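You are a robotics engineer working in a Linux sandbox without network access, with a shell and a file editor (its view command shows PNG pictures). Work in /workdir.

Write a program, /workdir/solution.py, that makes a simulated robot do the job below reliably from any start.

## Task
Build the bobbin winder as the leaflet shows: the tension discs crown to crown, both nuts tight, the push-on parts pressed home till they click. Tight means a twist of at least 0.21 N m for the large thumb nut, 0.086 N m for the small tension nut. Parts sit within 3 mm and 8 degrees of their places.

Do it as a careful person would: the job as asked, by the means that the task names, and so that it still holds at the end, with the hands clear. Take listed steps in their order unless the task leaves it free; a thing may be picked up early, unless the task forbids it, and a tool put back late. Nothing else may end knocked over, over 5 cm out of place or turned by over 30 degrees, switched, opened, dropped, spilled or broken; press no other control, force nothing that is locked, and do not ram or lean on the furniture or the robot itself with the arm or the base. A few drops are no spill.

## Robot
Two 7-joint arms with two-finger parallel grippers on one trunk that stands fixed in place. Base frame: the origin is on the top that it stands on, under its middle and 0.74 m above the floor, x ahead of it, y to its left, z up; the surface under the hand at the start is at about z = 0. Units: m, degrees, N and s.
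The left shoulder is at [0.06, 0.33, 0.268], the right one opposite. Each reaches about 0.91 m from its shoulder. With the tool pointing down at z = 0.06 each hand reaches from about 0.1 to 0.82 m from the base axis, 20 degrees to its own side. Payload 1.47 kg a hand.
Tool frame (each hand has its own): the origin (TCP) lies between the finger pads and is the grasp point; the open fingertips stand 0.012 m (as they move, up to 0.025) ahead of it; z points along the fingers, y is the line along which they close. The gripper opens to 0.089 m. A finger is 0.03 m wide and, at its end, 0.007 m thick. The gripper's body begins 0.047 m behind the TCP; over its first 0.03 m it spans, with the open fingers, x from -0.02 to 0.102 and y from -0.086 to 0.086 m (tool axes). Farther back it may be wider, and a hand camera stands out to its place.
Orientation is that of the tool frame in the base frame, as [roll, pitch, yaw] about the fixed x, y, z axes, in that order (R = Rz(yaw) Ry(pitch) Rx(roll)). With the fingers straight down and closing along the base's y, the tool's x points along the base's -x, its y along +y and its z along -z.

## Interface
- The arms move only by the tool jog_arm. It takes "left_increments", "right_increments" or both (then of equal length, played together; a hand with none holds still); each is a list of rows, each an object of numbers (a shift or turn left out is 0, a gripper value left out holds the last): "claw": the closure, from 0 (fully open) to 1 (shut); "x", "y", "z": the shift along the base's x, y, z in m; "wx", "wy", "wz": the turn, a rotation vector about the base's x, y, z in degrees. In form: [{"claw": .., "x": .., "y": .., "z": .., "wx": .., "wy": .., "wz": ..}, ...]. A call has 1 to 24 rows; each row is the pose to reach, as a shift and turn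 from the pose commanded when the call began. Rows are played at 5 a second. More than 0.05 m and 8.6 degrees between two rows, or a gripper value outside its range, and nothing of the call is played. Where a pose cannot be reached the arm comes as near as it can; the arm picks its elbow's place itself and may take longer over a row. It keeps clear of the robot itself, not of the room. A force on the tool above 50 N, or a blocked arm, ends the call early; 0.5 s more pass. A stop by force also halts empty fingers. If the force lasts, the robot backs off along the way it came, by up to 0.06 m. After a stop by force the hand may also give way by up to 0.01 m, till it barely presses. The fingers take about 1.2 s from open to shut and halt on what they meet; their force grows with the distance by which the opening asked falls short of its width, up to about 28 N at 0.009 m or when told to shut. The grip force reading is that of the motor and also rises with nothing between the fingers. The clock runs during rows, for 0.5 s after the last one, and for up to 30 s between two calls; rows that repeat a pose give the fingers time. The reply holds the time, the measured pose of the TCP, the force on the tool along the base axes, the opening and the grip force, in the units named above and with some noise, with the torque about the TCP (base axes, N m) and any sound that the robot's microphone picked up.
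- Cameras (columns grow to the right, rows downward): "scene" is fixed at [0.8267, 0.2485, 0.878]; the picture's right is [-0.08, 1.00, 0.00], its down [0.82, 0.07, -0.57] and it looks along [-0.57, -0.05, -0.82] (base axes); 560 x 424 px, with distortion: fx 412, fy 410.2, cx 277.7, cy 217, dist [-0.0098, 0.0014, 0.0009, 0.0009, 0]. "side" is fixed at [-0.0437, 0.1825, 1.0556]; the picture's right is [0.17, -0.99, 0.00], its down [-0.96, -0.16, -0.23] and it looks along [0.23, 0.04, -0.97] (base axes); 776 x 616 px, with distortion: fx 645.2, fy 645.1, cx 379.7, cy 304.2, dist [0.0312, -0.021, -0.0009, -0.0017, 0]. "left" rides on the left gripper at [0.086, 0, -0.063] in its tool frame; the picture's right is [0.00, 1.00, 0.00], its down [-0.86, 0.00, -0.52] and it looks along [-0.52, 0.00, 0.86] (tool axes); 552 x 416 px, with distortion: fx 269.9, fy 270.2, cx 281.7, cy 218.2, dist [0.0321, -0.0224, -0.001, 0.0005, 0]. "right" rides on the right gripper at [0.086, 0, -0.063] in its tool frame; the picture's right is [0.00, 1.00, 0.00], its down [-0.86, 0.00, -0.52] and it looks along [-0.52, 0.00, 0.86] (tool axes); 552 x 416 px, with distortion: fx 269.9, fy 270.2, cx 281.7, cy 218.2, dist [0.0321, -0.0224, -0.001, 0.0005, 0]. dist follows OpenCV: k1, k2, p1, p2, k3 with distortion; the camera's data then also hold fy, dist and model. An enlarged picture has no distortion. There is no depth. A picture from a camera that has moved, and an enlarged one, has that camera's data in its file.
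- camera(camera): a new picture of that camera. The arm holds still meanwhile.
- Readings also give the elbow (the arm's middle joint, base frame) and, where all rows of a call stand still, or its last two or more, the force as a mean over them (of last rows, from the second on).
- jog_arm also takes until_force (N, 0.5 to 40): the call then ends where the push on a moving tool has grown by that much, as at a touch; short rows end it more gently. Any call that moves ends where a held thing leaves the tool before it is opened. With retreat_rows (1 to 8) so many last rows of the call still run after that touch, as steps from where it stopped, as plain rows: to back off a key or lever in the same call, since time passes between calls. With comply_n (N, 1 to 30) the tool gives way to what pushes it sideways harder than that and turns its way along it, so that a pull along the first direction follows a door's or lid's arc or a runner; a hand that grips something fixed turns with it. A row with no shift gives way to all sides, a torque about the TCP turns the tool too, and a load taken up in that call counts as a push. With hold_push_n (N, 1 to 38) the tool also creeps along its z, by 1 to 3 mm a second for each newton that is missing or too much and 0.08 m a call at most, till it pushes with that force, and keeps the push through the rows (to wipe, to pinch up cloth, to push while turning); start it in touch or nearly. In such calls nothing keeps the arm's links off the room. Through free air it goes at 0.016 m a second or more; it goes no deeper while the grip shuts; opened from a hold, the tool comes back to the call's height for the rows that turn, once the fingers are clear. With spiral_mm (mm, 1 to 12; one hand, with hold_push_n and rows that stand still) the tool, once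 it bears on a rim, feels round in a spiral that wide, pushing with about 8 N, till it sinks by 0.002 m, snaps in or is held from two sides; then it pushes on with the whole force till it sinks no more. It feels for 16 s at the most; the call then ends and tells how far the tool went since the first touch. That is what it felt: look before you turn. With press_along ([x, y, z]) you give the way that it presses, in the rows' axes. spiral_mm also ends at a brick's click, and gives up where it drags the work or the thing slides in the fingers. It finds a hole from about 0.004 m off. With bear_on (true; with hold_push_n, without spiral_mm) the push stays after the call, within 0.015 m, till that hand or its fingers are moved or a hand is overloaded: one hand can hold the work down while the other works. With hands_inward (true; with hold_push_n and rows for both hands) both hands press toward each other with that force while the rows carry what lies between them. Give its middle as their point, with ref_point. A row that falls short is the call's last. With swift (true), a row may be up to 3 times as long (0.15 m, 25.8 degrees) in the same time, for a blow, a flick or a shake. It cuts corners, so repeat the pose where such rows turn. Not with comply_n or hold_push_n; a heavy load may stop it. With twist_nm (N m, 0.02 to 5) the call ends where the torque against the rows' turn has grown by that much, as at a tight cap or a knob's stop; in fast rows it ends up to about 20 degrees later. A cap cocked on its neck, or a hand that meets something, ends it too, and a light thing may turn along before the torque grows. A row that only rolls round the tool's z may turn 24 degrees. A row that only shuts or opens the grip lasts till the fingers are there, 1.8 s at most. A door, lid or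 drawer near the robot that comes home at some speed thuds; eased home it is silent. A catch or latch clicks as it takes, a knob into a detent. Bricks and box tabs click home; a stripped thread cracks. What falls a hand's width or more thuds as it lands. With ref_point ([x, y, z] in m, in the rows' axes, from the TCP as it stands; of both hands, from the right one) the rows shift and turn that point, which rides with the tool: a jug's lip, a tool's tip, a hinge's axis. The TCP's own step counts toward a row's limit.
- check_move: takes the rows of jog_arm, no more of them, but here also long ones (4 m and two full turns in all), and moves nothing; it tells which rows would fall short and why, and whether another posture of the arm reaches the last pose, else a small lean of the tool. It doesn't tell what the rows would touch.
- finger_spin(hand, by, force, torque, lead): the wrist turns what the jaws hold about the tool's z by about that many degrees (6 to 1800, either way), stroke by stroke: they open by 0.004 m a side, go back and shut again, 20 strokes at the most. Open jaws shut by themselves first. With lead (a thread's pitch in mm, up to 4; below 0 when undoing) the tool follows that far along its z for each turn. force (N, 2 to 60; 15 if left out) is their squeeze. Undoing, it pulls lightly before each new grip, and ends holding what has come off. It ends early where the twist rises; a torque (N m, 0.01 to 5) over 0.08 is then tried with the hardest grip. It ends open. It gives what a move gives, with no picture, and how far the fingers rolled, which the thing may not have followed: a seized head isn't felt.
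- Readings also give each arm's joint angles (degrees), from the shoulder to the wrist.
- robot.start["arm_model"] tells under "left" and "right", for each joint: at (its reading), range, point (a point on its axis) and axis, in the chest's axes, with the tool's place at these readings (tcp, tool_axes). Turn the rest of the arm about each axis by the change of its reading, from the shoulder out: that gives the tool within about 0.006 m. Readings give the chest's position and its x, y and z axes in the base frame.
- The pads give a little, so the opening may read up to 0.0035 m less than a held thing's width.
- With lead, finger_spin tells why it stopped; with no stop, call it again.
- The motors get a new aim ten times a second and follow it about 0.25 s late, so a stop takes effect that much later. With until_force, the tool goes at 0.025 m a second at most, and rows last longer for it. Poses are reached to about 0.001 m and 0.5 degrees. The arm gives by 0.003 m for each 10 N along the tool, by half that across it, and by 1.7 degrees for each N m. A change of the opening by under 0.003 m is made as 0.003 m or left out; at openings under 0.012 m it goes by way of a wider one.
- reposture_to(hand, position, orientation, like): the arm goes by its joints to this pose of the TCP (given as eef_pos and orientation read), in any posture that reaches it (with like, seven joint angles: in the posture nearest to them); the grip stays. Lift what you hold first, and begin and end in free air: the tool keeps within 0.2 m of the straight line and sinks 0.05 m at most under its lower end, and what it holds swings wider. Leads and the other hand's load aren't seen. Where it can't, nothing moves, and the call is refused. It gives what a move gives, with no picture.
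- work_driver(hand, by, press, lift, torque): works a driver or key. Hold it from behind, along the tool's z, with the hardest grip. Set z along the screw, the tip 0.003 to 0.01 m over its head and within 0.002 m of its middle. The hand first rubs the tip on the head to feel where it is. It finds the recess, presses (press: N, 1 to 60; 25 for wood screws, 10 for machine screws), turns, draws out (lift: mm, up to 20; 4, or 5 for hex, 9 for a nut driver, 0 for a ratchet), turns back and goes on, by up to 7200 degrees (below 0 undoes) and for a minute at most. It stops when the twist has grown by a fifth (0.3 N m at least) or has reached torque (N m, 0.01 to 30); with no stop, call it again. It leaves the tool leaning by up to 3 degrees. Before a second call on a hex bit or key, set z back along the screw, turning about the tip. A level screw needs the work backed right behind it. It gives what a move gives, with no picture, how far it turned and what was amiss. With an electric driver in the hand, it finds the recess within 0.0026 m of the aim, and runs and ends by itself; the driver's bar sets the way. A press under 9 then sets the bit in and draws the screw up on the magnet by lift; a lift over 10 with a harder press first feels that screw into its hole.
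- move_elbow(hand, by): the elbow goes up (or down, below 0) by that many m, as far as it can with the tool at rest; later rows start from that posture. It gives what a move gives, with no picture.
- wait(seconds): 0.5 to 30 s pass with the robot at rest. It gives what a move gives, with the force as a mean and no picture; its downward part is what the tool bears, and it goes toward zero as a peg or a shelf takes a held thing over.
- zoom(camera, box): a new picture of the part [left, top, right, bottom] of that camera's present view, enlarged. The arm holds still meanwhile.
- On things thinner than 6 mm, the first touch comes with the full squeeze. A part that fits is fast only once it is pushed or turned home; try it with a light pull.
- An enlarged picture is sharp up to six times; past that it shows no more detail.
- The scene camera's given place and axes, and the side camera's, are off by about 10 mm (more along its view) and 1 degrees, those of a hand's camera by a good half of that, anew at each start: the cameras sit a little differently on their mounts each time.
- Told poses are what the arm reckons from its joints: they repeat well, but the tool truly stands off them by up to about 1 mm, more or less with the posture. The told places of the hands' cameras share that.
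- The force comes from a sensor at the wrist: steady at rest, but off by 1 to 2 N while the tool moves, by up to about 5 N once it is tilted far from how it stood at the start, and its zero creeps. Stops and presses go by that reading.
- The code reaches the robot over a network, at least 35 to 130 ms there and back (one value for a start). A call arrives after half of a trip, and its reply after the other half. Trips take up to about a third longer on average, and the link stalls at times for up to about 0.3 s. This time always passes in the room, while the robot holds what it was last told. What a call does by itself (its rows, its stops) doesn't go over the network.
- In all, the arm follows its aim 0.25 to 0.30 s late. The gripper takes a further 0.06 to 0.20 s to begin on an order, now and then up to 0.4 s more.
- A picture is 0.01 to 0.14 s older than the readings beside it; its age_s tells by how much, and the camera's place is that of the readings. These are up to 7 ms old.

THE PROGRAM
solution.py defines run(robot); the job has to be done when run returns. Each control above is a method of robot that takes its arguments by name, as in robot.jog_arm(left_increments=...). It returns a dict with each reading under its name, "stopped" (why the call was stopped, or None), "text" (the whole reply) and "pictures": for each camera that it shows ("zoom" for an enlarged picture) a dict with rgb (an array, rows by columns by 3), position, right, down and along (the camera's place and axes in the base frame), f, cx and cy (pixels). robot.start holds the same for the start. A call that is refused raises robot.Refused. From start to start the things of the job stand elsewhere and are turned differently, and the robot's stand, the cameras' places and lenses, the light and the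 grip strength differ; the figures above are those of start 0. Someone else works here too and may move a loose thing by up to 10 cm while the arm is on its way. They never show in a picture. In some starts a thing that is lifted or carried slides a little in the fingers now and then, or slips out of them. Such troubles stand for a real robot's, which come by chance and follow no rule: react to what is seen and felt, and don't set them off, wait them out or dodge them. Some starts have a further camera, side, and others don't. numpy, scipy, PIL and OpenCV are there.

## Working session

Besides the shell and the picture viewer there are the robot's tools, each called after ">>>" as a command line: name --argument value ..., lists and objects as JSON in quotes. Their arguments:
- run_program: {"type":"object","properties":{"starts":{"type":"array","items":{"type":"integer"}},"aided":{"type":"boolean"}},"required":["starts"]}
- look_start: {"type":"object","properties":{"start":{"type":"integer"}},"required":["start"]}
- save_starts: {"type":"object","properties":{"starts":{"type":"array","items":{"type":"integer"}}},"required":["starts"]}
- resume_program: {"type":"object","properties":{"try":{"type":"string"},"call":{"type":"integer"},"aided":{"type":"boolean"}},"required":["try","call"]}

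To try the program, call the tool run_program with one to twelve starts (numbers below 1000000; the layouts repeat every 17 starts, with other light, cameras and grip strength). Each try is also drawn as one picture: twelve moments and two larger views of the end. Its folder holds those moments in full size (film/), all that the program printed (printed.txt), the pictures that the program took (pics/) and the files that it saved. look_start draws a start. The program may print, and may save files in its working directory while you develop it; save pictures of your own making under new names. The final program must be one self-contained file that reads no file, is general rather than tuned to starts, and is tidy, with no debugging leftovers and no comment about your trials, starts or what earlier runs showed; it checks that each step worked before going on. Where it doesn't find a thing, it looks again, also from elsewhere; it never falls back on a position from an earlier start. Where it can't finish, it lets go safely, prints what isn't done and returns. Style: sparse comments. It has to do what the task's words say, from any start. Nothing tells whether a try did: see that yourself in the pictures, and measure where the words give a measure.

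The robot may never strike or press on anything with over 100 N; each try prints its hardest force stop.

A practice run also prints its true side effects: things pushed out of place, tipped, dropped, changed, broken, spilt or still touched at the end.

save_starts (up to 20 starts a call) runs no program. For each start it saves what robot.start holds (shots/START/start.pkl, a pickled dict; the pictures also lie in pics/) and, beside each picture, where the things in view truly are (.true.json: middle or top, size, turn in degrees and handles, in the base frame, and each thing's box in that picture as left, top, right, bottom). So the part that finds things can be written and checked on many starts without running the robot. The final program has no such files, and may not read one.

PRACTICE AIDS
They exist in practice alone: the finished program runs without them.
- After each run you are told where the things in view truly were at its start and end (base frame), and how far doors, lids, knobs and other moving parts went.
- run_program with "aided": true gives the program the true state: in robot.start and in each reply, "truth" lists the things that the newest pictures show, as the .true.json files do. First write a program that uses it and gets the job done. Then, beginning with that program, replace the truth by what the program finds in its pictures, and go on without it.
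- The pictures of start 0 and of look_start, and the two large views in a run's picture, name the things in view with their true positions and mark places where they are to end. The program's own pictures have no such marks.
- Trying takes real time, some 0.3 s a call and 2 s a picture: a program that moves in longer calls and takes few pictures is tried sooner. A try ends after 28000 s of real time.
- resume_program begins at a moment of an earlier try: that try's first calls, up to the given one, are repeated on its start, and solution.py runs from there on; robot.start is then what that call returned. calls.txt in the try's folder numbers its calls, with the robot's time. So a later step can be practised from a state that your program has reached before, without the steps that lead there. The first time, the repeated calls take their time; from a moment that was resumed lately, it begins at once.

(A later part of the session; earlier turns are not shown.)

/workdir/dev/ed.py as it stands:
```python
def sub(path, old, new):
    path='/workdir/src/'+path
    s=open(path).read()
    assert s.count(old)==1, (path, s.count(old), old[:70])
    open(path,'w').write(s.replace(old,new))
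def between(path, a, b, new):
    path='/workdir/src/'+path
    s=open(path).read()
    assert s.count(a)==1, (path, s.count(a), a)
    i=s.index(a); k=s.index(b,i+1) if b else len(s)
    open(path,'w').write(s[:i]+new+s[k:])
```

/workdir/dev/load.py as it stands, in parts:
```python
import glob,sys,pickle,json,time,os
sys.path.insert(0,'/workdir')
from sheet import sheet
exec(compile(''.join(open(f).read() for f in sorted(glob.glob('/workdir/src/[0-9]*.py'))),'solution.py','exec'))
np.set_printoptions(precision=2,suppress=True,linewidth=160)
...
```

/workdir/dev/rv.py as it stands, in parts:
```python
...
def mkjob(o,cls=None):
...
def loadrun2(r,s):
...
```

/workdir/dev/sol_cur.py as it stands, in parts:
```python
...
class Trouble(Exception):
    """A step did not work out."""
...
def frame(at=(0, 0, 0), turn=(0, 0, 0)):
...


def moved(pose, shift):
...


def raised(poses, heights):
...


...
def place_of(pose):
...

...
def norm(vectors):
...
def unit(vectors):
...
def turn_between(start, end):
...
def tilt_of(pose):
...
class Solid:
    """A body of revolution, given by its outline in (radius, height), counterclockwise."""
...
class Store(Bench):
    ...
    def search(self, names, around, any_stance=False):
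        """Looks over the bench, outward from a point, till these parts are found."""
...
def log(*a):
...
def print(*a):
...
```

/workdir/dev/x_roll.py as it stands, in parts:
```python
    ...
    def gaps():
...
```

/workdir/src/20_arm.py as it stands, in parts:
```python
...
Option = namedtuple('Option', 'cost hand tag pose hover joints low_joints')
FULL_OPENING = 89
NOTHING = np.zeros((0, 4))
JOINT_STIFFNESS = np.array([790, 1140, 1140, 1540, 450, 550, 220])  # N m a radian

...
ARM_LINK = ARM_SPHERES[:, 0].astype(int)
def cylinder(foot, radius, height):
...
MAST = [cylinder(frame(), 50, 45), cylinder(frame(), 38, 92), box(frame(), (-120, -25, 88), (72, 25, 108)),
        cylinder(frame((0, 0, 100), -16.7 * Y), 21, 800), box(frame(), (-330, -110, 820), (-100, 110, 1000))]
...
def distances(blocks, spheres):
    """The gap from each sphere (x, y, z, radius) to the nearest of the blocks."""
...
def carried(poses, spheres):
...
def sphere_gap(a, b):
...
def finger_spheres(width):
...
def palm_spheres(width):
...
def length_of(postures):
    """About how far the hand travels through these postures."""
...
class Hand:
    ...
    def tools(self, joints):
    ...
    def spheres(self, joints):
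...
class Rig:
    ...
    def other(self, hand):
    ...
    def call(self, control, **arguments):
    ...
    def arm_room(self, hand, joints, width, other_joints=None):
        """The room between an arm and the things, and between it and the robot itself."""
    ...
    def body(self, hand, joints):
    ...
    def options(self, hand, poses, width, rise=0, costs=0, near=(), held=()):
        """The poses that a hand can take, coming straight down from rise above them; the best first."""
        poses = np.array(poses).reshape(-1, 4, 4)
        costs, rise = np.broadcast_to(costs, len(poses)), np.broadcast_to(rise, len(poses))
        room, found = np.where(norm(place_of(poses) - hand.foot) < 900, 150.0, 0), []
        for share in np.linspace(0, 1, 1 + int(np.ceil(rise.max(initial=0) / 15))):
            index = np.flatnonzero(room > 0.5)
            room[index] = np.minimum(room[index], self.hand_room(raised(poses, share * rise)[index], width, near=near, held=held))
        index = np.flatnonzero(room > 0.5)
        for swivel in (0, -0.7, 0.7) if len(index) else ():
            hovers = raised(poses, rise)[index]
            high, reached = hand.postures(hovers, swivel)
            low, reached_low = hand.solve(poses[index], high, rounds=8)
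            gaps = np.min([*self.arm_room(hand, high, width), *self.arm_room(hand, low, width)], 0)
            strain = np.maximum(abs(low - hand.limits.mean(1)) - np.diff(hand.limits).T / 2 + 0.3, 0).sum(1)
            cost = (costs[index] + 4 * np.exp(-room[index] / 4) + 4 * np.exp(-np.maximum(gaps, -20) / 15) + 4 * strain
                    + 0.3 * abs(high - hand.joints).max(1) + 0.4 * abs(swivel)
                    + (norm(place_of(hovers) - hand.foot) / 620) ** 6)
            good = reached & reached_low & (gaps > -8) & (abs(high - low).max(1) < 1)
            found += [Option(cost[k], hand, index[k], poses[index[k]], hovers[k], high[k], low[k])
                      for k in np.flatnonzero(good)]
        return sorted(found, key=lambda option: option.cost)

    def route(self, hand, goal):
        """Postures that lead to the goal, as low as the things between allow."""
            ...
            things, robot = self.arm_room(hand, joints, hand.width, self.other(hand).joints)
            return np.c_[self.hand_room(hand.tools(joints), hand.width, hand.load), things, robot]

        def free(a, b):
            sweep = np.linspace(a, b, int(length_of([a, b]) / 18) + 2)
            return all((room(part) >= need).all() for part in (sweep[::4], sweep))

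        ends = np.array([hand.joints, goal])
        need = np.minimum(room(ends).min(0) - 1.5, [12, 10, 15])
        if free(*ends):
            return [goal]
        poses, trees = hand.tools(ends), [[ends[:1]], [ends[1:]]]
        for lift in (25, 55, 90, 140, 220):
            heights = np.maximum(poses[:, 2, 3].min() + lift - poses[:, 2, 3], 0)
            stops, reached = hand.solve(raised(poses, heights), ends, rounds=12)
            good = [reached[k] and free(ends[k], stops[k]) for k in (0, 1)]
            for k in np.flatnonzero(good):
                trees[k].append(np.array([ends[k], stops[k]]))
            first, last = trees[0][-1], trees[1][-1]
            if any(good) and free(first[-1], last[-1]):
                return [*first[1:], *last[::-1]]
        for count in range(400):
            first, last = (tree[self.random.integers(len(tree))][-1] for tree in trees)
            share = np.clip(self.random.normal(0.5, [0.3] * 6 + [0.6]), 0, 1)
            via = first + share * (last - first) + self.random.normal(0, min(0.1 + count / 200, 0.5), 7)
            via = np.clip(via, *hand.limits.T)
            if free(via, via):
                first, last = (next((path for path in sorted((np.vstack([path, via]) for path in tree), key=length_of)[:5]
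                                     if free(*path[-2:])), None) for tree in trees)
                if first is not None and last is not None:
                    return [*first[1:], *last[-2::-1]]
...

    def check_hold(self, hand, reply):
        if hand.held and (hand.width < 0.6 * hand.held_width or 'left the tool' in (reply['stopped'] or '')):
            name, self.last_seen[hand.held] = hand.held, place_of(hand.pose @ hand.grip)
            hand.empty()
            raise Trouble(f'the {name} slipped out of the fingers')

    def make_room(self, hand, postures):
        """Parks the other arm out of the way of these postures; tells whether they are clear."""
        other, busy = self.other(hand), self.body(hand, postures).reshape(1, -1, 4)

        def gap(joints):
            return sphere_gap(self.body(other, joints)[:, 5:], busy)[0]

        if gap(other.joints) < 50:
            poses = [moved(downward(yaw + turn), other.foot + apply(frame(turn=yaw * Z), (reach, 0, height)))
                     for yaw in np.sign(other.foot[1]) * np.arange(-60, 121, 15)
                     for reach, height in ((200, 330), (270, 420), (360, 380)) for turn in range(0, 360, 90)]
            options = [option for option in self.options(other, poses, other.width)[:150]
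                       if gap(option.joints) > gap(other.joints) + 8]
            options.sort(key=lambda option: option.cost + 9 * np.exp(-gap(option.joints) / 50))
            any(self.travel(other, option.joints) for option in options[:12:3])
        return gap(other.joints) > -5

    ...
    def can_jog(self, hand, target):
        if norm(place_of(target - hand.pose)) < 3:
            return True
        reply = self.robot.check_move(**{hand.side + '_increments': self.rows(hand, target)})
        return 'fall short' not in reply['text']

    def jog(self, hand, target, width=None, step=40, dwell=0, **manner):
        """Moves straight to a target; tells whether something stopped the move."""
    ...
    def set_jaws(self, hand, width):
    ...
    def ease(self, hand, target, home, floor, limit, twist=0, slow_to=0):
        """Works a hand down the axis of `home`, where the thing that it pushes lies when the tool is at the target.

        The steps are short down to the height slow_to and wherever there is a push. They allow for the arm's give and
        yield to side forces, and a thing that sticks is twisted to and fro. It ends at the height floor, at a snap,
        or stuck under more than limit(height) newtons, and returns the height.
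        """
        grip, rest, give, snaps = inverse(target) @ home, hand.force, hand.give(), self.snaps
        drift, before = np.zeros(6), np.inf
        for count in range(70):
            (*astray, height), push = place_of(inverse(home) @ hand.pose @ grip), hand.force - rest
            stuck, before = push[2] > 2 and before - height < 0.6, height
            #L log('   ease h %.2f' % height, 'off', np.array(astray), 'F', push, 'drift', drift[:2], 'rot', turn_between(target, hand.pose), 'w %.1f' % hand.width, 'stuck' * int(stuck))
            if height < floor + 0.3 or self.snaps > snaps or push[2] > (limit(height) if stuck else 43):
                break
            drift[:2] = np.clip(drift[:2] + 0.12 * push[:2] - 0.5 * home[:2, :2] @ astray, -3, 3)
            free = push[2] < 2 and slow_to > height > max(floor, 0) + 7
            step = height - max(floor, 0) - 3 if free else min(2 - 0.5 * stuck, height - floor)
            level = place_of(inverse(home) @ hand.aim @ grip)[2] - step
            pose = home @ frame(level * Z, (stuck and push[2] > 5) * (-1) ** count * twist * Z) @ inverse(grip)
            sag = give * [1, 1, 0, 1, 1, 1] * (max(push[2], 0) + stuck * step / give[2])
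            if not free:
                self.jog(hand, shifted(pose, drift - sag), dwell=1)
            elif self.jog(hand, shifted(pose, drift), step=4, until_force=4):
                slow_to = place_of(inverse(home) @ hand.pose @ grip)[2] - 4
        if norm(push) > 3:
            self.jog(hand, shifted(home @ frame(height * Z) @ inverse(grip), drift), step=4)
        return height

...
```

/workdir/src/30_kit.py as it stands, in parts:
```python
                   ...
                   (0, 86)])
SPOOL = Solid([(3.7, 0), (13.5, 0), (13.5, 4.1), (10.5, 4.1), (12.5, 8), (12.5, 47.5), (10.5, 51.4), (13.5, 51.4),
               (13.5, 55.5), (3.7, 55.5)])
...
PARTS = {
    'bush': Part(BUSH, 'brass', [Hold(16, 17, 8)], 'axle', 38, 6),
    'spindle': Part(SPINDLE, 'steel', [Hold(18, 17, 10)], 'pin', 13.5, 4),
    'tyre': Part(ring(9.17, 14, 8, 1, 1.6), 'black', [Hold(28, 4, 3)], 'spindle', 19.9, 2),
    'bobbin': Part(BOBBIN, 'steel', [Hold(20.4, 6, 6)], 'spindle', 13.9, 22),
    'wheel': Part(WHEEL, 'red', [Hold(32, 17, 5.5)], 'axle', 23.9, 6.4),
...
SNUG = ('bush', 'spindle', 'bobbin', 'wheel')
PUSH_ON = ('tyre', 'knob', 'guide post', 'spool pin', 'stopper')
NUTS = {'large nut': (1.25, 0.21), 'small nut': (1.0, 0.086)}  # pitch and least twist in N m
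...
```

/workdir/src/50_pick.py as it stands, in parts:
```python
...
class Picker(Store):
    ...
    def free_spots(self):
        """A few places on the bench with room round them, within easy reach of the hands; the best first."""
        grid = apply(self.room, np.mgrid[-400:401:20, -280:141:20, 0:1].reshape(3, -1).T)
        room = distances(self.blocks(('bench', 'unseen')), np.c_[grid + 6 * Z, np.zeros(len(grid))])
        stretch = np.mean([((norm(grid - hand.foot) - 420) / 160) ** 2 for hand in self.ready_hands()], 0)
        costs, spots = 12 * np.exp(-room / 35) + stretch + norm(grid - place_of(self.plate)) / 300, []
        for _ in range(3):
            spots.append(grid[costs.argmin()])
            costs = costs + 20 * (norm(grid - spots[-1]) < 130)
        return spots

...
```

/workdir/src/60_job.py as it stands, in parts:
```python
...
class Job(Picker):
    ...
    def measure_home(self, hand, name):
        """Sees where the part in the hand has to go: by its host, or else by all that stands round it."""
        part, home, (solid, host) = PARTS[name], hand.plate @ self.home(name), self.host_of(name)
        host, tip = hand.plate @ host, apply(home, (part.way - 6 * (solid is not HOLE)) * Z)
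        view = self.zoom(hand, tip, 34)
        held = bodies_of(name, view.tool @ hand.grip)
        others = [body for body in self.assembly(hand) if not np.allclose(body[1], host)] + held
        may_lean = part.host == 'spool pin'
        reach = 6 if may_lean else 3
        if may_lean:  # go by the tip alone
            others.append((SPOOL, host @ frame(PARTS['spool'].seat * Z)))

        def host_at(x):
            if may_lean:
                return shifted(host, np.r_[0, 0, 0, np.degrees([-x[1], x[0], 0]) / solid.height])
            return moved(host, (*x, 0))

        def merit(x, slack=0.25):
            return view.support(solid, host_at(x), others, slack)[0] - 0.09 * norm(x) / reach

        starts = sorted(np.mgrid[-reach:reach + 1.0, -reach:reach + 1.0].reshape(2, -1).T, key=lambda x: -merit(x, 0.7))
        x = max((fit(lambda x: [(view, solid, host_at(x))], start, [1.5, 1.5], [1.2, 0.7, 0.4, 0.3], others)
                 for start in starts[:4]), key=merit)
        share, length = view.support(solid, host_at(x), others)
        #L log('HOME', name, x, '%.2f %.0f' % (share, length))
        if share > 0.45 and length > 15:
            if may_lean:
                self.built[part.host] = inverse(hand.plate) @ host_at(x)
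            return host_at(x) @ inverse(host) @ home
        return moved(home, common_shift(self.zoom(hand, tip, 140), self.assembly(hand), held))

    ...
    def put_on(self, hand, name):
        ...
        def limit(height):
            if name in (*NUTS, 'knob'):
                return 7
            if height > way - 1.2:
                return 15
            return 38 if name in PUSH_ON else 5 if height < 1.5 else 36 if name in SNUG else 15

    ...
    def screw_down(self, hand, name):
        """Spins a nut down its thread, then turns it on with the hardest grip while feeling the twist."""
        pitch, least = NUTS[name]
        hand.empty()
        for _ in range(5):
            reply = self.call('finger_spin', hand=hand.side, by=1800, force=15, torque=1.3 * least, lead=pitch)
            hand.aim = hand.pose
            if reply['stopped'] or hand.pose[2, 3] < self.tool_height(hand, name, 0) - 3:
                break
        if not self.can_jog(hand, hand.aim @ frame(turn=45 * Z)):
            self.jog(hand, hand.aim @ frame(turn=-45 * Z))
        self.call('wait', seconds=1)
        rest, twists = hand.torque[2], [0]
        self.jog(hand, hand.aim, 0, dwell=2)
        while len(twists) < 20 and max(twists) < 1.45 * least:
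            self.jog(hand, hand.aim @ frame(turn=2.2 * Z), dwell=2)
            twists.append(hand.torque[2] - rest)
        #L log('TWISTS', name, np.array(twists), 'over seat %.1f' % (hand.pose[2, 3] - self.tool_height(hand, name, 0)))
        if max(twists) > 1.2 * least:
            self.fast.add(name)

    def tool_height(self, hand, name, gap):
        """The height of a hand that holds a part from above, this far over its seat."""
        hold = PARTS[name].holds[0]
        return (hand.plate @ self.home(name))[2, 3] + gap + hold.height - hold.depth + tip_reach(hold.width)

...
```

```bash
cd /workdir && cat > dev/t_gap.py <<'E'
from rv import *
import sys,collections
rows=[]
for d in sorted(glob.glob('/workdir/runs/024_*')+glob.glob('/workdir/runs/029_*')):
    r,s=int(d.split('/')[-1][:3]),int(d.split('start')[-1])
    o=loadrun2(r,s); j=mkjob(o,Job); n=0; big=[]; calls=0; tilts=[]
    for line in open(o['dir']+'/log.txt'):
        m=re.search(r'\] reposture_to hand:(\w+) like:(\[.*?\]).* w([\d.]+) .*dq ([\d.]+)',line)
        k=re.search(r"REFUSED reposture_to \{'hand': '(\w+)'.*'like': '(\[.*?\])'",line)
        w=re.search(r'(left|right)_increments.* w([\d.]+) ',line)
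        if w: j.hands[w[1]=='right'].width=float(w[2])
        mm=m or k
        if not mm: continue
        h=j.hands[mm[1]=='right']; q=np.radians(eval(mm[2]))[None]; ot=j.other(h)
        links=h.spheres(q); palm=carried(h.tools(q),np.vstack([palm_spheres(h.width),finger_spheres(h.width)[::7]]))
        outer=np.concatenate([links[:,ARM_LINK>=5],palm],1); moving=np.concatenate([links[:,ARM_LINK>=2],palm],1)
        own=sphere_gap(outer,links[:,ARM_LINK<=2])[0]; oth=sphere_gap(moving,j.body(ot,ot.joints))[0]
        ml=distances(MAST,links[:,ARM_LINK>=2]).min(); mh=distances(MAST,palm).min()
        rows.append((bool(m),own,oth,ml,mh,float(m[4]) if m else -1,s))
        calls+=1; n+=not m
        if m:
            h.joints=q[0]; tilts.append(180-tilt_of(h.tools(q)[0]))
            if float(m[4])>15: big.append((int(float(m[4])),int(own),int(oth),int(ml),int(mh)))
    print(r,s,'calls',calls,'refused',n,'tilt>75',sum(np.array(tilts)>75),'big dq',big[:8])
A=np.array(rows); np.save('/tmp/gaps.npy',A)
for c,name in enumerate(['own','other','mast links','mast hand'],1):
    rest=np.delete(A[:,1:5],c-1,1).min(1)>30
    print(name,[(lo,int((A[s,0]==1).sum()),int((A[s,0]==0).sum())) for lo in range(-20,45,5) for s in [rest&(A[:,c]>=lo)&(A[:,c]<lo+5)] if s.any()])
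s=A[:,1:5].min(1)>30; print('clear',(A[s,0]==1).sum(),(A[s,0]==0).sum())
E
cd dev && OMP_NUM_THREADS=1 python3 t_gap.py
```

```text
24 17 calls 141 refused 12 tilt>75 1 big dq [(24, 119, 408, 100, 106), (30, 237, 325, 100, 106), (77, 191, 194, 100, 106), (72, 164, 212, 86, 106)]
24 19 calls 107 refused 4 tilt>75 2 big dq [(108, 183, 437, 100, 106)]
24 22 calls 225 refused 26 tilt>75 3 big dq [(259, 115, 487, 100, 106), (20, 96, 140, 100, 80), (52, 63, 389, 100, 106)]
24 24 calls 95 refused 1 tilt>75 0 big dq []
24 25 calls 95 refused 3 tilt>75 0 big dq []
24 26 calls 110 refused 7 tilt>75 1 big dq []
24 27 calls 105 refused 2 tilt>75 0 big dq [(16, 169, 251, 100, 106)]
24 29 calls 77 refused 2 tilt>75 0 big dq []
24 30 calls 115 refused 3 tilt>75 0 big dq [(121, 100, 204, 100, 106)]
24 33 calls 89 refused 0 tilt>75 0 big dq []
29 18 calls 87 refused 2 tilt>75 0 big dq []
29 20 calls 97 refused 1 tilt>75 0 big dq [(23, 167, 55, 100, 81)]
29 21 calls 244 refused 82 tilt>75 0 big dq [(69, 17, 183, 100, 106), (17, 161, 100, 100, 37)]
29 23 calls 107 refused 0 tilt>75 0 big dq [(28, 84, 371, 100, 106), (16, 142, 243, 100, 106)]
29 28 calls 134 refused 1 tilt>75 1 big dq []
29 31 calls 101 refused 1 tilt>75 0 big dq []
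29 32 calls 82 refused 1 tilt>75 0 big dq []
29 38 calls 164 refused 34 tilt>75 5 big dq [(90, 202, 367, 100, 106), (80, 188, 150, 100, 106), (104, 183, 219, 100, 106), (182, 176, 162, 100, 106), (25, 156, 355, 100, 80), (160, 215, 375, 100, 106)]
own [(10, 0, 3), (15, 2, 0), (20, 5, 6), (25, 2, 0), (30, 6, 0), (35, 4, 0), (40, 6, 0)]
other [(-20, 1, 1), (-15, 0, 1), (-10, 1, 2), (-5, 1, 8), (0, 2, 6), (5, 3, 25), (10, 9, 37), (15, 25, 22), (20, 44, 9), (25, 16, 0), (30, 9, 0), (35, 17, 0), (40, 11, 0)]
mast links [(15, 2, 2), (20, 4, 0), (25, 2, 0), (30, 12, 0), (35, 8, 0), (40, 11, 0)]
mast hand [(-5, 2, 0), (0, 6, 0), (5, 6, 0), (10, 9, 0), (15, 10, 0), (20, 9, 0), (25, 17, 0), (30, 16, 0), (35, 28, 0), (40, 18, 0)]
clear 1814 48
```

```bash
cd /workdir && grep -h TWISTS runs/029_*/log.txt runs/024_*/log.txt | grep -v "0.01 0.01 0.01" | sed 's/  */ /g' | cut -c1-170 | head -40
```

```text
TWISTS large nut [0. 0.45] over seat -0.9
TWISTS small nut [0. 0.06 0.11 0.06 0.15] over seat 1.0
TWISTS large nut [0. 0.38] over seat 0.7
TWISTS small nut [0. 0.06 0.06 0.02 0.19] over seat 0.3
TWISTS large nut [0. 0.03 0.02 0.03 0.03 0.03 0.03 0.03 0.02 0.03 0.03 0.03 0.04 0.04 0.03 0.03 0.03 0.03 0.02 0.02] over seat 5.6
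TWISTS large nut [0. 0.02 0.01 0.02 0.01 0.02 0.01 0.02 0.02 0.02 0.01 0. 0. 0.01 0.02 0.02 0.02 0.02 0.02 0.02] over seat 5.1
TWISTS large nut [ 0. -0.01 -0.01 0. 0. 0.01 0.01 -0.01 0. 0. 0. 0. 0. 0. 0. 0. 0. 0. 0. 0. ] over seat 5.0
TWISTS large nut [ 0. 0.02 0.02 0.01 0.01 0.01 -0.01 0.02 0.02 0.02 0.01 0. 0.01 0.02 0.02 0.02 0.02 0.01 0.01 0.01] over seat 5.2
TWISTS large nut [0. 0.04 0.03 0.04 0.04 0.04 0.04 0.04 0.04 0.03 0.04 0.04 0.04 0.03 0.04 0.03 0.01 0. 0. 0. ] over seat 5.0
TWISTS large nut [ 0. 0. 0. 0.01 0.01 0.01 0. 0.01 0. 0.01 0. 0. -0.01 -0.01 0. -0.01 -0.02 -0.03 -0.03 -0.03] over seat 4.6
TWISTS large nut [0. 0.02 0.02 0.02 0.03 0.03 0.03 0.02 0.01 0.01 0.02 0.03 0.03 0.02 0.02 0.02 0.01 0.02 0.01 0.01] over seat 4.5
TWISTS large nut [0. 0.02 0.02 0.02 0.03 0.03 0.02 0.02 0.02 0.02 0.03 0.03 0.03 0.03 0.03 0.01 0.02 0.03 0.04 0.03] over seat 4.0
TWISTS large nut [0. 0.23 0.22 0.17 0.23 0.16 0.17 0.14 0.1 0.01 0.03 0.23 0.32] over seat -3.7
TWISTS small nut [0. 0.06 0.08 0.08 0.08 0.06 0.13] over seat 1.6
TWISTS large nut [0. 0.26 0.34] over seat -0.1
TWISTS small nut [0. 0.08 0.11 0.08 0.13] over seat 0.8
TWISTS large nut [0. 0.3 0.28 0.23 0.22 0.21 0.07 0.15 0.09 0.07 0.02 0.06 0.2 0.37] over seat -2.5
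TWISTS small nut [0. 0.07 0.08 0.09 0.15] over seat 0.9
TWISTS large nut [0. 0.3 0.2 0.18 0.18 0.14 0.16 0.13 0.06 0.01 0.04 0.15 0.3 0.42] over seat -0.9
TWISTS small nut [0. 0.08 0.12 0.11 0.11 0.12 0.11 0.12 0.12 0.13] over seat 3.0
TWISTS large nut [0. 0.26 0.22 0.21 0.2 0.15 0.14 0.13 0.03 0.01 0.04 0.23 0.35] over seat -0.1
TWISTS small nut [0. 0.1 0.09 0.06 0.13] over seat 1.3
TWISTS large nut [0. 0.29 0.25 0.21 0.2 0.22 0.17 0.05 0.05 0.06 0.01 0.13 0.31] over seat -0.3
TWISTS small nut [0. 0. 0.04 0.09 0.13] over seat -0.9
TWISTS large nut [0. 0.27 0.26 0.21 0.19 0.15 0.14 0.13 0.11 0.02 0. 0.21 0.35] over seat -1.2
TWISTS small nut [ 0. -0.02 0. 0.08 0.07 0.06 0.09 0.1 0.12 0.1 0.13] over seat 1.4
TWISTS large nut [0. 0.29 0.24 0.18 0.23 0.1 0.11 0.08 0.12 0.07 0. 0.16 0.28 0.39] over seat -0.3
TWISTS small nut [0. 0.08 0.09 0.07 0.09 0.09 0.12 0.09 0.14] over seat 1.5
TWISTS large nut [ 0. 0.25 0.19 0.18 0.17 0.15 0.1 0.08 0.02 -0.03 0.17 0.27 0.36] over seat 1.2
TWISTS small nut [0. 0.07 0.01 0.11 0.12 0.11 0.07 0.16] over seat 0.4
TWISTS large nut [ 0. 0.26 0.25 0.21 0.17 0.18 0.12 0.07 0.08 -0.01 -0.08 0.15 0.33] over seat -1.3
TWISTS small nut [0. 0.14] over seat 1.3
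TWISTS large nut [0. 0.19 0.37] over seat -0.9
TWISTS small nut [0. 0.19] over seat -0.6
TWISTS large nut [ 0. 0.25 0.22 0.1 0.18 0.18 0.13 0.12 0.08 -0.05 0.16 0.22 0.36] over seat -2.2
TWISTS small nut [0. 0.11 0.11 0.07 0.12 0.11 0.11 0.05 0.13] over seat -0.0
TWISTS large nut [0. 0.36] over seat 2.6
TWISTS small nut [0. 0.09 0.1 0.12 0.13] over seat 2.6
TWISTS large nut [ 0. 0.29 0.26 0.1 0.09 0.18 0.1 0.11 0.1 -0.06 0.06 0.22 0.31] over seat -0.4
TWISTS small nut [0. 0.08 0.1 0.09 0.09 0.09 0.12 0.1 0.08 0.1 0.08 0.07 0.1 0.07 0.02 0.07 0.03 0.05 0.06 0.15] over seat -0.1
```

```bash
cd /workdir/dev && cat t_f.py | head -40; OMP_NUM_THREADS=1 python3 t_f.py 2>&1 | cut -c1-220 | head -60; cat t_tip3.py
```

```text
import re,glob,numpy as np,collections
R=collections.defaultdict(list)
for d in sorted(glob.glob('/workdir/runs/02[349]_*')+glob.glob('/workdir/runs/01[89]_*')):
    rows=[]
    try: f=open(d+'/log.txt')
    except: continue
    for l in f:
        m=re.match(r'\s+ease h (\S+) off \[(.*?)\] F \[(.*?)\]',l)
        if m: rows.append((float(m[1]),*map(float,m[3].split())))
        m=re.match(r'(EASED|PRESSED) ([a-z ]+) h (\S+)(?: way (\S+) lift (\S+))?',l)
        if m:
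            if m[1]=='EASED' and rows:
                a=np.array(rows); way=float(m[4]); h=float(m[3])
                top=a[a[:,0]>way-1.2,3].max(initial=0); up=a[(a[:,0]<=way-1.2)&(a[:,0]>way-4),3].max(initial=0); mid=a[(a[:,0]<=way-4)&(a[:,0]>2),3].max(initial=0)
                R[m[2]].append((top,up,mid,np.hypot(a[:,1],a[:,2]).max(),h<way-3,d[-11:]))
            rows=[]
for n,v in R.items():
    ok=np.array([x[:4] for x in v if x[4]] or [[0]*4])
    print(f'{n:11s} n={len(ok)}','entry',np.sort(ok[:,0])[-5:],'upper',np.sort(ok[:,1])[-4:],'mid',np.sort(ok[:,2])[-4:],'side',np.sort(ok[:,3])[-2:].round(),'fail',[x[5] for x in v if not x[4]][:5] if 'nut' not in n else '')
bush        n=35 entry [0.5 0.5 0.7 1.6 5.2] upper [1.4 1.6 2.  2.9] mid [ 1.6  1.9  2.9 13.8] side [7. 9.] fail []
spindle     n=34 entry [0.3 0.3 0.4 0.4 0.5] upper [0.8 1.2 1.9 2.3] mid [0.5 0.6 0.7 1.2] side [4. 5.] fail []
tyre        n=34 entry [0.3 0.7 0.7 0.7 2. ] upper [5.  5.  5.2 7.7] mid [1.5 1.6 1.6 2.7] side [ 8. 14.] fail []
bobbin      n=34 entry [0.5 0.5 0.6 0.6 0.9] upper [ 0.6  0.6  1.7 12. ] mid [0.6 0.6 1.1 2.1] side [3. 4.] fail []
wheel       n=32 entry [0.3 0.4 0.4 0.5 6.9] upper [ 8.1  9.   9.5 11.3] mid [29.3 32.6 33.1 33.4] side [4. 8.] fail ['/018_start4', '/018_start4', '/018_start4', '/018_start4', '/018_start4']
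washer      n=29 entry [0.4 0.4 0.7 2.5 6.6] upper [ 0.9  1.8  5.5 12.4] mid [ 0.5  1.1  6.5 17.6] side [4. 9.] fail []
large nut   n=29 entry [0.5 0.5 0.6 2.7 2.9] upper [5.6 7.5 8.4 8.9] mid [1.  1.5 2.2 2.6] side [4. 4.] fail 
knob        n=28 entry [0.5 0.5 0.6 0.8 0.9] upper [4.7 5.1 5.9 6.2] mid [ 8.2  9.2  9.6 13.7] side [4. 5.] fail []
lower disc  n=28 entry [0.4 0.4 0.5 0.7 2.5] upper [0.3 0.4 0.9 6.2] mid [ 4.5  5.9  5.9 10.6] side [4. 6.] fail []
upper disc  n=28 entry [0.7 0.9 2.5 3.1 3.7] upper [0.6 0.7 2.2 2.3] mid [ 5.6  6.1  6.7 12.8] side [4. 5.] fail []
spring      n=28 entry [0.4 0.4 0.5 0.5 0.9] upper [ 0.4  0.7  2.3 10.2] mid [ 0.6  2.6 12.8 13.7] side [4. 7.] fail []
small nut   n=28 entry [0.4 0.4 0.6 0.8 0.9] upper [0.5 0.5 0.5 4. ] mid [0.3 0.4 0.5 0.6] side [2. 4.] fail 
guide post  n=26 entry [0.5 0.6 0.8 2.1 4.4] upper [6.2 6.4 6.7 6.9] mid [ 0.5  0.7  1.4 11.3] side [5. 5.] fail []
spool pin   n=25 entry [3.9 5.2 5.3 5.5 6.4] upper [18.6 19.2 19.5 22. ] mid [21.2 21.4 21.5 24.2] side [5. 5.] fail []
felt        n=26 entry [ 0.9  2.2  5.5 14.8 15.6] upper [ 0.4  4.2 17.8 20.8] mid [ 0.7  1.7 25.9 32. ] side [3. 3.] fail []
spool       n=24 entry [0.4 0.6 0.6 0.7 0.7] upper [0.4 0.5 0.6 0.6] mid [0.4 0.5 0.7 7.4] side [2. 2.] fail ['/018_start6', '/018_start6']
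stopper     n=24 entry [0.4 0.4 0.4 0.6 1. ] upper [3.7 4.3 4.4 5.8] mid [20.1 21.  21.7 22.1] side [3. 3.] fail ['023_start13', '023_start13', '023_start13', '023_start13']
from load import *
from multiprocessing import Pool
D=pickle.load(open('data/tips.pkl','rb'))
CONE=Solid([(0,85),(3.25,85),(2.25,86),(0,86)])
FLAT=Solid([(0,85.98),(2.25,85.98),(2.25,86),(0,86)])
STUB=Solid([(0,82),(3.25,82),(3.25,85),(2.25,86),(0,86)])
def one(k):
    r,s,i,name,pic,host,others=D[k]; view=View(pic); rng=np.random.default_rng(k)
    others=[(Solid(o),p) for o,p in others[-2:-1]]
    out={}
    for tag,solids in (('cone',[CONE]),('both',[CONE,FLAT])):
        res=[]
        for off in [np.zeros(2)]+list(rng.uniform(-3,3,(2,2))):
            def at(x): return shifted(host,np.r_[0,0,0,np.degrees([-(x+off)[1],(x+off)[0],0])/86])
            def merit(x,slack=.25): return np.mean([view.support(b,at(x),others,slack)[0] for b in solids])-.09*norm(x)/6
            def bodies(x):
                p=at(x); return [(view,b,p) for b in solids]
            starts=sorted(np.mgrid[-6:7.,-6:7.].reshape(2,-1).T,key=lambda x:-merit(x,.7))
            xs=sorted([fit(bodies,st,[1.5,1.5],[1.2,.7,.4,.3],others) for st in starts[:5]],key=lambda x:-merit(x))
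            rival=max([merit(x) for x in xs if norm(x-xs[0])>.5],default=0)
            res.append((xs[0]+off,merit(xs[0]),rival))
        out[tag]=f"{res[0][0]} m {res[0][1]:.2f} rival {max(r[2] for r in res):.2f} spread {max(norm(r[0]-res[0][0]) for r in res):.2f}"
    return f'{s} {name:8s} '+' | '.join(out.values())
with Pool(2) as p: print('\n'.join(p.map(one,range(len(D)))))
```

```bash
cd /workdir/dev && cat > /tmp/e1.py <<'E'
from ed import *
sub('20_arm.py', """            gaps = np.min([*self.arm_room(hand, high, width), *self.arm_room(hand, low, width)], 0)
""", """            things, robot = np.minimum(self.arm_room(hand, high, width), self.arm_room(hand, low, width))
            gaps, shunned = np.minimum(things, robot), 1 - np.tanh((robot - SELF_CLEARANCE) / 4)
""")
sub('20_arm.py', """                    + 0.3 * abs(high - hand.joints).max(1) + 0.4 * abs(swivel)
""", """                    + 0.3 * abs(high - hand.joints).max(1) + 0.4 * abs(swivel) + 6 * shunned
""")
sub('20_arm.py', """FULL_OPENING = 89
""", """FULL_OPENING = 89
SELF_CLEARANCE = 18  # about how near the robot lets its parts come to each other
""")
sub('20_arm.py', "[12, 10, 15])", "[12, 10, SELF_CLEARANCE + 7])")
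between('20_arm.py', "        for count in range(400):\n", "    def check_hold(", '''        best, longest = None, np.inf
        for count in range(400):
            first, last = (tree[self.random.integers(len(tree))][-1] for tree in trees)
            share = np.clip(self.random.normal(0.5, [0.3] * 6 + [0.6]), 0, 1)
            via = first + share * (last - first) + self.random.normal(0, min(0.1 + count / 200, 0.5), 7)
            via = np.clip(via, *hand.limits.T)
            if length_of([ends[0], via, ends[1]]) < longest and free(via, via):
                ways = [sorted((np.vstack([path, via]) for path in tree), key=length_of)[:5] for tree in trees]
                first, last = (next((path for path in paths if free(*path[-2:])), None) for paths in ways)
                for tree, path in zip(trees, (first, last)):
                    tree += [] if path is None else [path]
                if first is not None and last is not None and length_of(first) + length_of(last) < longest:
                    best, longest = [*first[1:], *last[-2::-1]], 0.95 * (length_of(first) + length_of(last))
        return best

    def swing(self, hand, joints, pose=None, halvings=2):
        """Moves the arm by its joints, in shorter legs if need be; where a pose is given, any posture of it will do."""
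        start, target = hand.pose, hand.tools(joints[None])[0] if pose is None else pose
        try:
            reply = self.call('reposture_to', hand=hand.side, position=(place_of(target) / 1000).tolist(),
                              orientation=Rotation.from_matrix(target[:3, :3]).as_euler('xyz', True).tolist(),
                              like=np.degrees(joints).tolist())
        except Trouble:
            return (halvings > 0 and self.swing(hand, (hand.joints + joints) / 2, None, halvings - 1)
                    and self.swing(hand, joints, pose, halvings - 1))
        arrived = not reply['stopped'] and norm(place_of(hand.pose - target)) < 10
        hand.aim = target if arrived else hand.pose
        self.check_hold(hand, reply)
        if reply['stopped']:
            way = unit(place_of(target - start))
            self.things['met'] = [cylinder(frame(place_of(hand.pose) + 60 * way - 40 * Z), 40, 80)]
            self.jog(hand, moved(hand.aim, -min(40, norm(place_of(hand.pose - start))) * way))
            raise Trouble('the arm met something')
        return arrived and (pose is not None or abs(hand.joints - joints).max() < 0.4)

    def travel(self, hand, goal, pose):
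        """Takes the arm to a posture through free air, planning anew if a leg fails; tells whether it got there."""
        for _ in range(3):
            stops = self.route(hand, goal)
            if stops is None:
                break
            if all(min(abs(joints - hand.joints).max(), abs(joints - goal).max()) < 0.02 or self.swing(hand, joints)
                   for joints in stops[:-1]):
                return self.swing(hand, goal, pose)
        return False

''')
sub('20_arm.py', "any(self.travel(other, option.joints) for option in options[:12:3])\n        return gap(other.joints) > -5",
    "any(self.travel(other, option.joints, option.hover) for option in options[:12:3])\n        return gap(other.joints) > 3")
sub('20_arm.py', """        if norm(place_of(target - hand.pose)) < 3:
            return True
""", """        if max(norm(place_of(target - hand.pose)), norm(turn_between(hand.pose, target))) < 3:
            return True
""")
sub('20_arm.py', "push[2] > (limit(height) if stuck else 43):", "push[2] > limit(height) + 4 * (not stuck):")
sub('30_kit.py', """SPOOL = Solid(""", """PIN_TIP = Solid([(0, 85), (3.25, 85), (2.25, 86), (0, 86)])
SPOOL = Solid(""")
sub('60_job.py', """        reach = 6 if may_lean else 3
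        if may_lean:  # go by the tip alone
            others.append((SPOOL, host @ frame(PARTS['spool'].seat * Z)))
""", """        solid, reach = (PIN_TIP, 6) if may_lean else (solid, 3)
""")
sub('60_job.py', """                 for start in starts[:4]), key=merit)""", """                 for start in (*starts[:5], np.zeros(2))), key=merit)""")
sub('60_job.py', "length > 15:", "length > 12:")
sub('60_job.py', """                return 15
            return 38 if name in PUSH_ON else 5 if height < 1.5 else 36 if name in SNUG else 15""",
"""                return 9
            return 38 if name in PUSH_ON else 5 if height < 1.5 else 36 if name in SNUG else 12""")
sub('60_job.py', """        if not self.can_jog(hand, hand.aim @ frame(turn=45 * Z)):
            self.jog(hand, hand.aim @ frame(turn=-45 * Z))
        self.call('wait', seconds=1)
        rest, twists = hand.torque[2], [0]
""", """        if 'no room' in (reply['stopped'] or ''):
            self.spin_in_short_strokes(hand, name)
        elif not self.can_jog(hand, hand.aim @ frame(turn=45 * Z)):
            self.jog(hand, self.roll_limit(hand, -1))
        self.call('wait', seconds=1)
        rest, twists = hand.torque[2], [0]
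""")
sub('60_job.py', """    def tool_height(self""", '''    def roll_limit(self, hand, sense):
        """How far one way, up to 45 degrees, the hand can roll about its own axis."""
        turns = (turn for turn in range(48, 3, -3) if self.can_jog(hand, hand.aim @ frame(turn=sense * turn * Z)))
        return hand.aim @ frame(turn=sense * (next(turns, 3) - 3) * Z)

    def spin_in_short_strokes(self, hand, name):
        """Turns a nut down where the wrist has little room to roll."""
        (pitch, least), width = NUTS[name], PARTS[name].holds[0].width + 6
        self.set_jaws(hand, width)
        self.jog(hand, raised(hand.aim, self.tool_height(hand, name, 1) - hand.aim[2, 3]), step=4, until_force=4)
        start, end = self.roll_limit(hand, -1), self.roll_limit(hand, 1)
        stroke, tight = norm(turn_between(start, end)), False
        self.jog(hand, start)
        for _ in range(int(360 * PARTS[name].way / pitch / stroke) if stroke > 12 else 0):
            self.set_jaws(hand, 0)
            tight = self.jog(hand, end, twist_nm=least)
            self.set_jaws(hand, width)
            self.jog(hand, start)
            if tight:
                break

    def tool_height(self''')
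sub('60_job.py', "stroke, tight = norm(turn_between(start, end)), False", "stroke = norm(turn_between(start, end))")
sub('50_pick.py', """        costs, spots = 12 * np.exp(-room / 35) + stretch + norm(grid - place_of(self.plate)) / 300, []
""", """        sides = np.cross(self.busy.foot, np.vstack([place_of(self.plate), grid]))[:, 2] > 0
        past_mast = sides[1:] != sides[0]
        costs, spots = 12 * np.exp(-room / 35) + stretch + 4 * past_mast + norm(grid - place_of(self.plate)) / 300, []
""")
E
python3 /tmp/e1.py; cat ed.py; grep -n "def ease" -A8 ../src/20_arm.py; grep -n "\.travel(\|\.swing(" ../src/*.py; cat t_home.py | head -30; cat ../src/45_parts.py | head -150
```

```text
def sub(path, old, new):
    path='/workdir/src/'+path
    s=open(path).read()
    assert s.count(old)==1, (path, s.count(old), old[:70])
    open(path,'w').write(s.replace(old,new))
def between(path, a, b, new):
    path='/workdir/src/'+path
    s=open(path).read()
    assert s.count(a)==1, (path, s.count(a), a)
    i=s.index(a); k=s.index(b,i+1) if b else len(s)
    open(path,'w').write(s[:i]+new+s[k:])
395:    def ease(self, hand, target, home, floor, limit, twist=0, slow_to=0):
396-        """Works a hand down the axis of `home`, where the thing that it pushes lies when the tool is at the target.
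397-
398-        The steps are short down to the height slow_to and wherever there is a push. They allow for the arm's give and
399-        yield to side forces, and a thing that sticks is twisted to and fro. It ends at the height floor, at a snap,
400-        or stuck under more than limit(height) newtons, and returns the height.
401-        """
402-        grip, rest, give, snaps = inverse(target) @ home, hand.force, hand.give(), self.snaps
403-        drift, before = np.zeros(6), np.inf
../src/20_arm.py:302:            return (halvings > 0 and self.swing(hand, (hand.joints + joints) / 2, None, halvings - 1)
../src/20_arm.py:303:                    and self.swing(hand, joints, target, halvings - 1))
../src/20_arm.py:318:            min(abs(joints - hand.joints).max(), abs(joints - goal).max()) < 0.02 or self.swing(hand, joints)
../src/20_arm.py:319:            for joints in stops[:-1]) and self.swing(hand, goal, pose)
../src/20_arm.py:341:            any(self.travel(other, option.joints) for option in options[:12:3])
../src/20_arm.py:353:                    and self.travel(hand, option.joints, option.hover) and self.can_jog(hand, option.pose)):
from rv import *
from multiprocessing import Pool
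def cases(r,s):
    o=loadrun2(r,s); j=mkjob(o,Job); out=[]
    for i,e in enumerate(o['views']):
        if e['fn']!='measure_home' or e['span']>50: continue
        name=e['held']; j.built=dict(e['built']); hand=j.hands[e['side']=='right']; v=mkview(o,i)
        solid,host=j.host_of(name); host=hand.plate@host
        others=[b for b in j.assembly(hand) if not np.allclose(b[1],host)]+bodies_of(name,v.tool@e['grip'])
        lean=PARTS[name].host=='spool pin'
        if lean: others.append((SPOOL,host@frame(20*Z)))
        out.append((r,s,i,name,v,solid,host,others,lean))
    return out
def solve(c):
    r,s,i,name,view,solid,host,others,may_lean=c
    reach=6 if may_lean else 3
    def host_at(x):
        if may_lean: return shifted(host,np.r_[0,0,0,np.degrees([-x[1],x[0],0])/solid.height])
        return moved(host,(*x,0))
    def merit(x,slack=.25): return view.support(solid,host_at(x),others,slack)[0]-.09*norm(x)/reach
    def refine(st): return fit(lambda x:[(view,solid,host_at(x))],st,[1.5,1.5],[1.2,.7,.4,.3],others)
    t=time.process_time()
    starts=sorted(np.mgrid[-reach:reach+1.,-reach:reach+1.].reshape(2,-1).T,key=lambda x:-merit(x,.7))
    a=max(map(refine,starts[:4]),key=merit); t1=time.process_time()
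    starts=sorted(np.mgrid[-reach:reach+.1:.5,-reach:reach+.1:.5].reshape(2,-1).T,key=lambda x:-merit(x,.4))
    b=max((fit(lambda x:[(view,solid,host_at(x))],st,[1.5,1.5],[.6,.4,.3],others) for st in starts[:6]),key=merit); t2=time.process_time()
    return f'{r} {s} {i} {name}: old {a} {merit(a):.2f} new {b} {merit(b):.2f} len {view.support(solid,host_at(b),others)[1]:.0f} t {t1-t:.1f} {t2-t1:.1f}', norm(a-b), norm(b), merit(b), name
def job(rs): return [solve(c) for c in cases(*rs)]
if __name__=='__main__':
    RS=[(24,s) for s in (17,19,22,24,25,26,27,29,30,33)]+[(29,s) for s in (18,20,21,23,28,31,32,38)]


Guess = namedtuple('Guess', 'score share pose')
LYING = ('knob', 'guide post', 'spring')
SURE = 30


def best(guesses):
    return max(guesses.values(), key=lambda guess: guess.score)


def where(guesses):
    name = max(guesses, key=lambda name: guesses[name].score)
    return middle_of(name, guesses[name].pose)


def middle_of(name, pose):
    return apply(pose, PARTS[name].solid.middle)


def size_of(name):
    return max(2 * PARTS[name].solid.radius, PARTS[name].solid.height)


def swung(name, pose, x):
    """A part's pose, moved by x[:3] and turned about its middle by x[3:]."""
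    middle = PARTS[name].solid.middle
    return shifted(pose @ frame(middle), x) @ frame(-middle)


def standing(solid, tilt, spot):
    """Poses of a body tilted like this, with its middle over a spot and its lowest point on the bench."""
    pose = frame(turn=tilt * Y) @ frame(-solid.middle)
    pose = raised(pose, -apply(pose, solid.outline @ [X, Z])[:, 2].min())
    return [frame(spot, yaw * Z) @ pose for yaw in YAWS[::3][:None if tilt > 1 else 1]]


def crowned(view, pose):
    """From -1, for a disc's flat face with its even shade, to 1 for the highlights of a crown."""
    angles = np.radians(np.arange(0, 360, 10))
    rings = np.multiply.outer([6, 8.5, 11], np.c_[np.cos(angles), np.sin(angles), 0 * angles]) + 3 * Z
    light = np.log(view.sample(view.project(apply(pose, rings))) + 10)
    unrest = np.median(norm(light - np.roll(light, 3, 1))) * np.median(norm(light[0] - light[2]))
    return np.clip(np.log(unrest / 0.085 + 1e-6), -1, 1)


def find_on_crank(view, wheel, solid, lifts=(0,)):
    """How clearly a body shows at the crank's place on the wheel, and the wheel's pose that puts the crank there."""
    def turned(x):
        return wheel @ frame(turn=x[0] * Z) @ frame(x[1] * X)

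    def body(x):
        return solid, crank_of(turned(x)) @ frame(x[2] * Z)

    others = [(WHEEL, wheel)]
    rough = sorted(((angle, 0, lift) for angle in np.arange(-180, 180, 1.5) for lift in lifts),
                   key=lambda x: -np.prod(view.support(*body(x), others, 0.9)))
    fine = [fit(lambda x: [(view, *body(x))], x, [2, 0.7, 0.3 * len(lifts)], [1.5, 1, 0.6], others) for x in rough[:6]]
    x = max(fine, key=lambda x: view.support(*body(x), others, 0.35)[0])
    #L log('   crank', solid is KNOB, x, view.support(*body(x), others, 0.35))
    share, length = view.support(*body(x), others, 0.35)
    return (share - 0.35) * length, turned(x)


class Store(Bench):
    """Keeps track of the loose parts."""

    def __init__(self, robot):
        super().__init__(robot)
        self.sightings, self.loose, self.built = [], {}, {}

    def pose_of(self, name):
        return self.plate @ self.built[name] if name in self.built else self.loose.get(name, (None,))[-1]

    def sure_of(self, name):
        return name in self.loose and self.loose[name].score > SURE

    def known(self):
        return [name for name in PARTS if name in self.built or self.sure_of(name)]

    def unbuilt(self):
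        return [name for name in PARTS if name not in self.built and all(hand.held != name for hand in self.hands)]

    def support_under(self, point):
        """What a thing at this place rests on, and how high that is."""
        if 'wheel' in self.known() and 17 < norm((point - place_of(self.pose_of('wheel')))[:2]) < WHEEL.radius:
            return 'wheel', self.pose_of('wheel')[2, 3] + CRANK_FOOT
        for name, slab, pose in (('plate', PLATE, self.plate), ('board', BOARD, self.board)):
            if pose is not None and (abs(apply(inverse(pose), point)) < slab.half)[:2].all():
                return name, TOP
        return 'bench', 0

    def spots(self, view):
        """Places on the bench at which the picture shows something."""
        spots = []
        for pixel in round_spots(view, 7 * view.scale_at(view.on_level(view.size / 2, 0))):
            levels = [self.support_under(view.on_level(pixel, z + 8))[1] for z in (27, 11, 0)]
            spots.append(view.on_level(pixel, 8 + next(level for level, z in zip(levels, (25, 8, 0)) if level >= z)))
        spots = np.reshape(spots, (-1, 3))
        return spots[self.in_view(view, spots) & self.on_bench(spots)]

    def stances(self, name, spot, any_stance):
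        """Poses in which a part may rest near this spot, and how far it may be off them."""
        solid, (support, level) = PARTS[name].solid, self.support_under(spot)
        on_board, poses = support == 'board', []
        for pose in solid.stances:
            if pose[2, 2] > 0.99 or (pose[2, 2] < -0.99 and any_stance and 'disc' not in name and name not in REVERSIBLE):
                poses.append(pose)
            elif abs(pose[2, 2]) < 0.99 and (any_stance or name in LYING):
                poses += [frame(turn=yaw * Z) @ pose for yaw in range(0, 360, 12 if solid.height > 30 else 20)]
        if on_board and name == 'spool pin':
            poses.append(frame(-12 * Z))
        loose = on_board or any_stance
        if loose and solid.height < solid.radius:
            poses += [pose for tilt in ((8, 16, 26) if name == 'wheel' else [22]) for pose in standing(solid, tilt, -Z)]
        return [raised(pose, level + 4 * on_board) for pose in poses], [3, 3, 0.4 + 2.6 * loose] + [1 + 5 * loose] * 2 + [10]

    def appraise(self, view, name, pose, sigma):
        """Fits a part to the picture and tells how well it explains what is seen."""
        solid = PARTS[name].solid
        pose = view.slide(solid, pose, 4)[1]
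        x = fit(lambda x: [(view, solid, swung(name, pose, x))], np.zeros(6), sigma, [2, 1.2, 0.7, 0.4])
        pose = swung(name, pose, x)
        share, length = view.support(solid, pose)
        if length < 40:
            return Guess(0, 0, pose)
        tint = tint_match(name, view.colours_in(solid, pose), norm(view.eye - place_of(pose)))
        score = (length * (share - 0.3) - ((x / sigma)[2:5] ** 2).sum()) * (0.2 + 0.8 * tint)
        if name in ('lower disc', 'upper disc', 'washer'):
            score *= min(1, 1 + 0.5 * crowned(view, pose) * (1 if name == 'lower disc' else -1))
        return Guess(score, share * tint, pose)

    def recognise(self, view, spot, names, any_stance=False):
        """What the thing at this spot may be, as a guess for each name."""
        pixel, tries = view.project(spot), []
        patch = cv2.getRectSubPix(view.smooth, (int(36 * view.scale_at(spot)),) * 2, tuple(pixel))[::3, ::3]
        for name in names:
            solid = PARTS[name].solid
            if tint_match(name, patch, norm(view.eye - spot)) > 0.04:
                poses, sigma = self.stances(name, spot, any_stance)
                middles = [middle_of(name, pose) for pose in poses]
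                slid = [view.slide(solid, moved(pose, view.on_level(pixel, middle[2]) - middle), min(26, 6 + size_of(name) / 2))
                        for pose, middle in zip(poses, middles)]
                tries += [(score, name, pose, sigma) for score, pose in sorted(slid, key=lambda s: -s[0])[:2 + any_stance]]
        tries.sort(key=lambda entry: -entry[0])
        guesses = {}
        for score, name, pose, sigma in tries[:8 + 4 * any_stance]:
            if score > max(8, 0.4 * tries[0][0]):
                guess = self.appraise(view, name, pose, sigma)
                if guess.share > 0.4 and guess.score > guesses.get(name, (12,))[0]:Traceback (most recent call last):
  File "/tmp/e1.py", line 1, in <module>
    from ed import *
ModuleNotFoundError: No module named 'ed'
```

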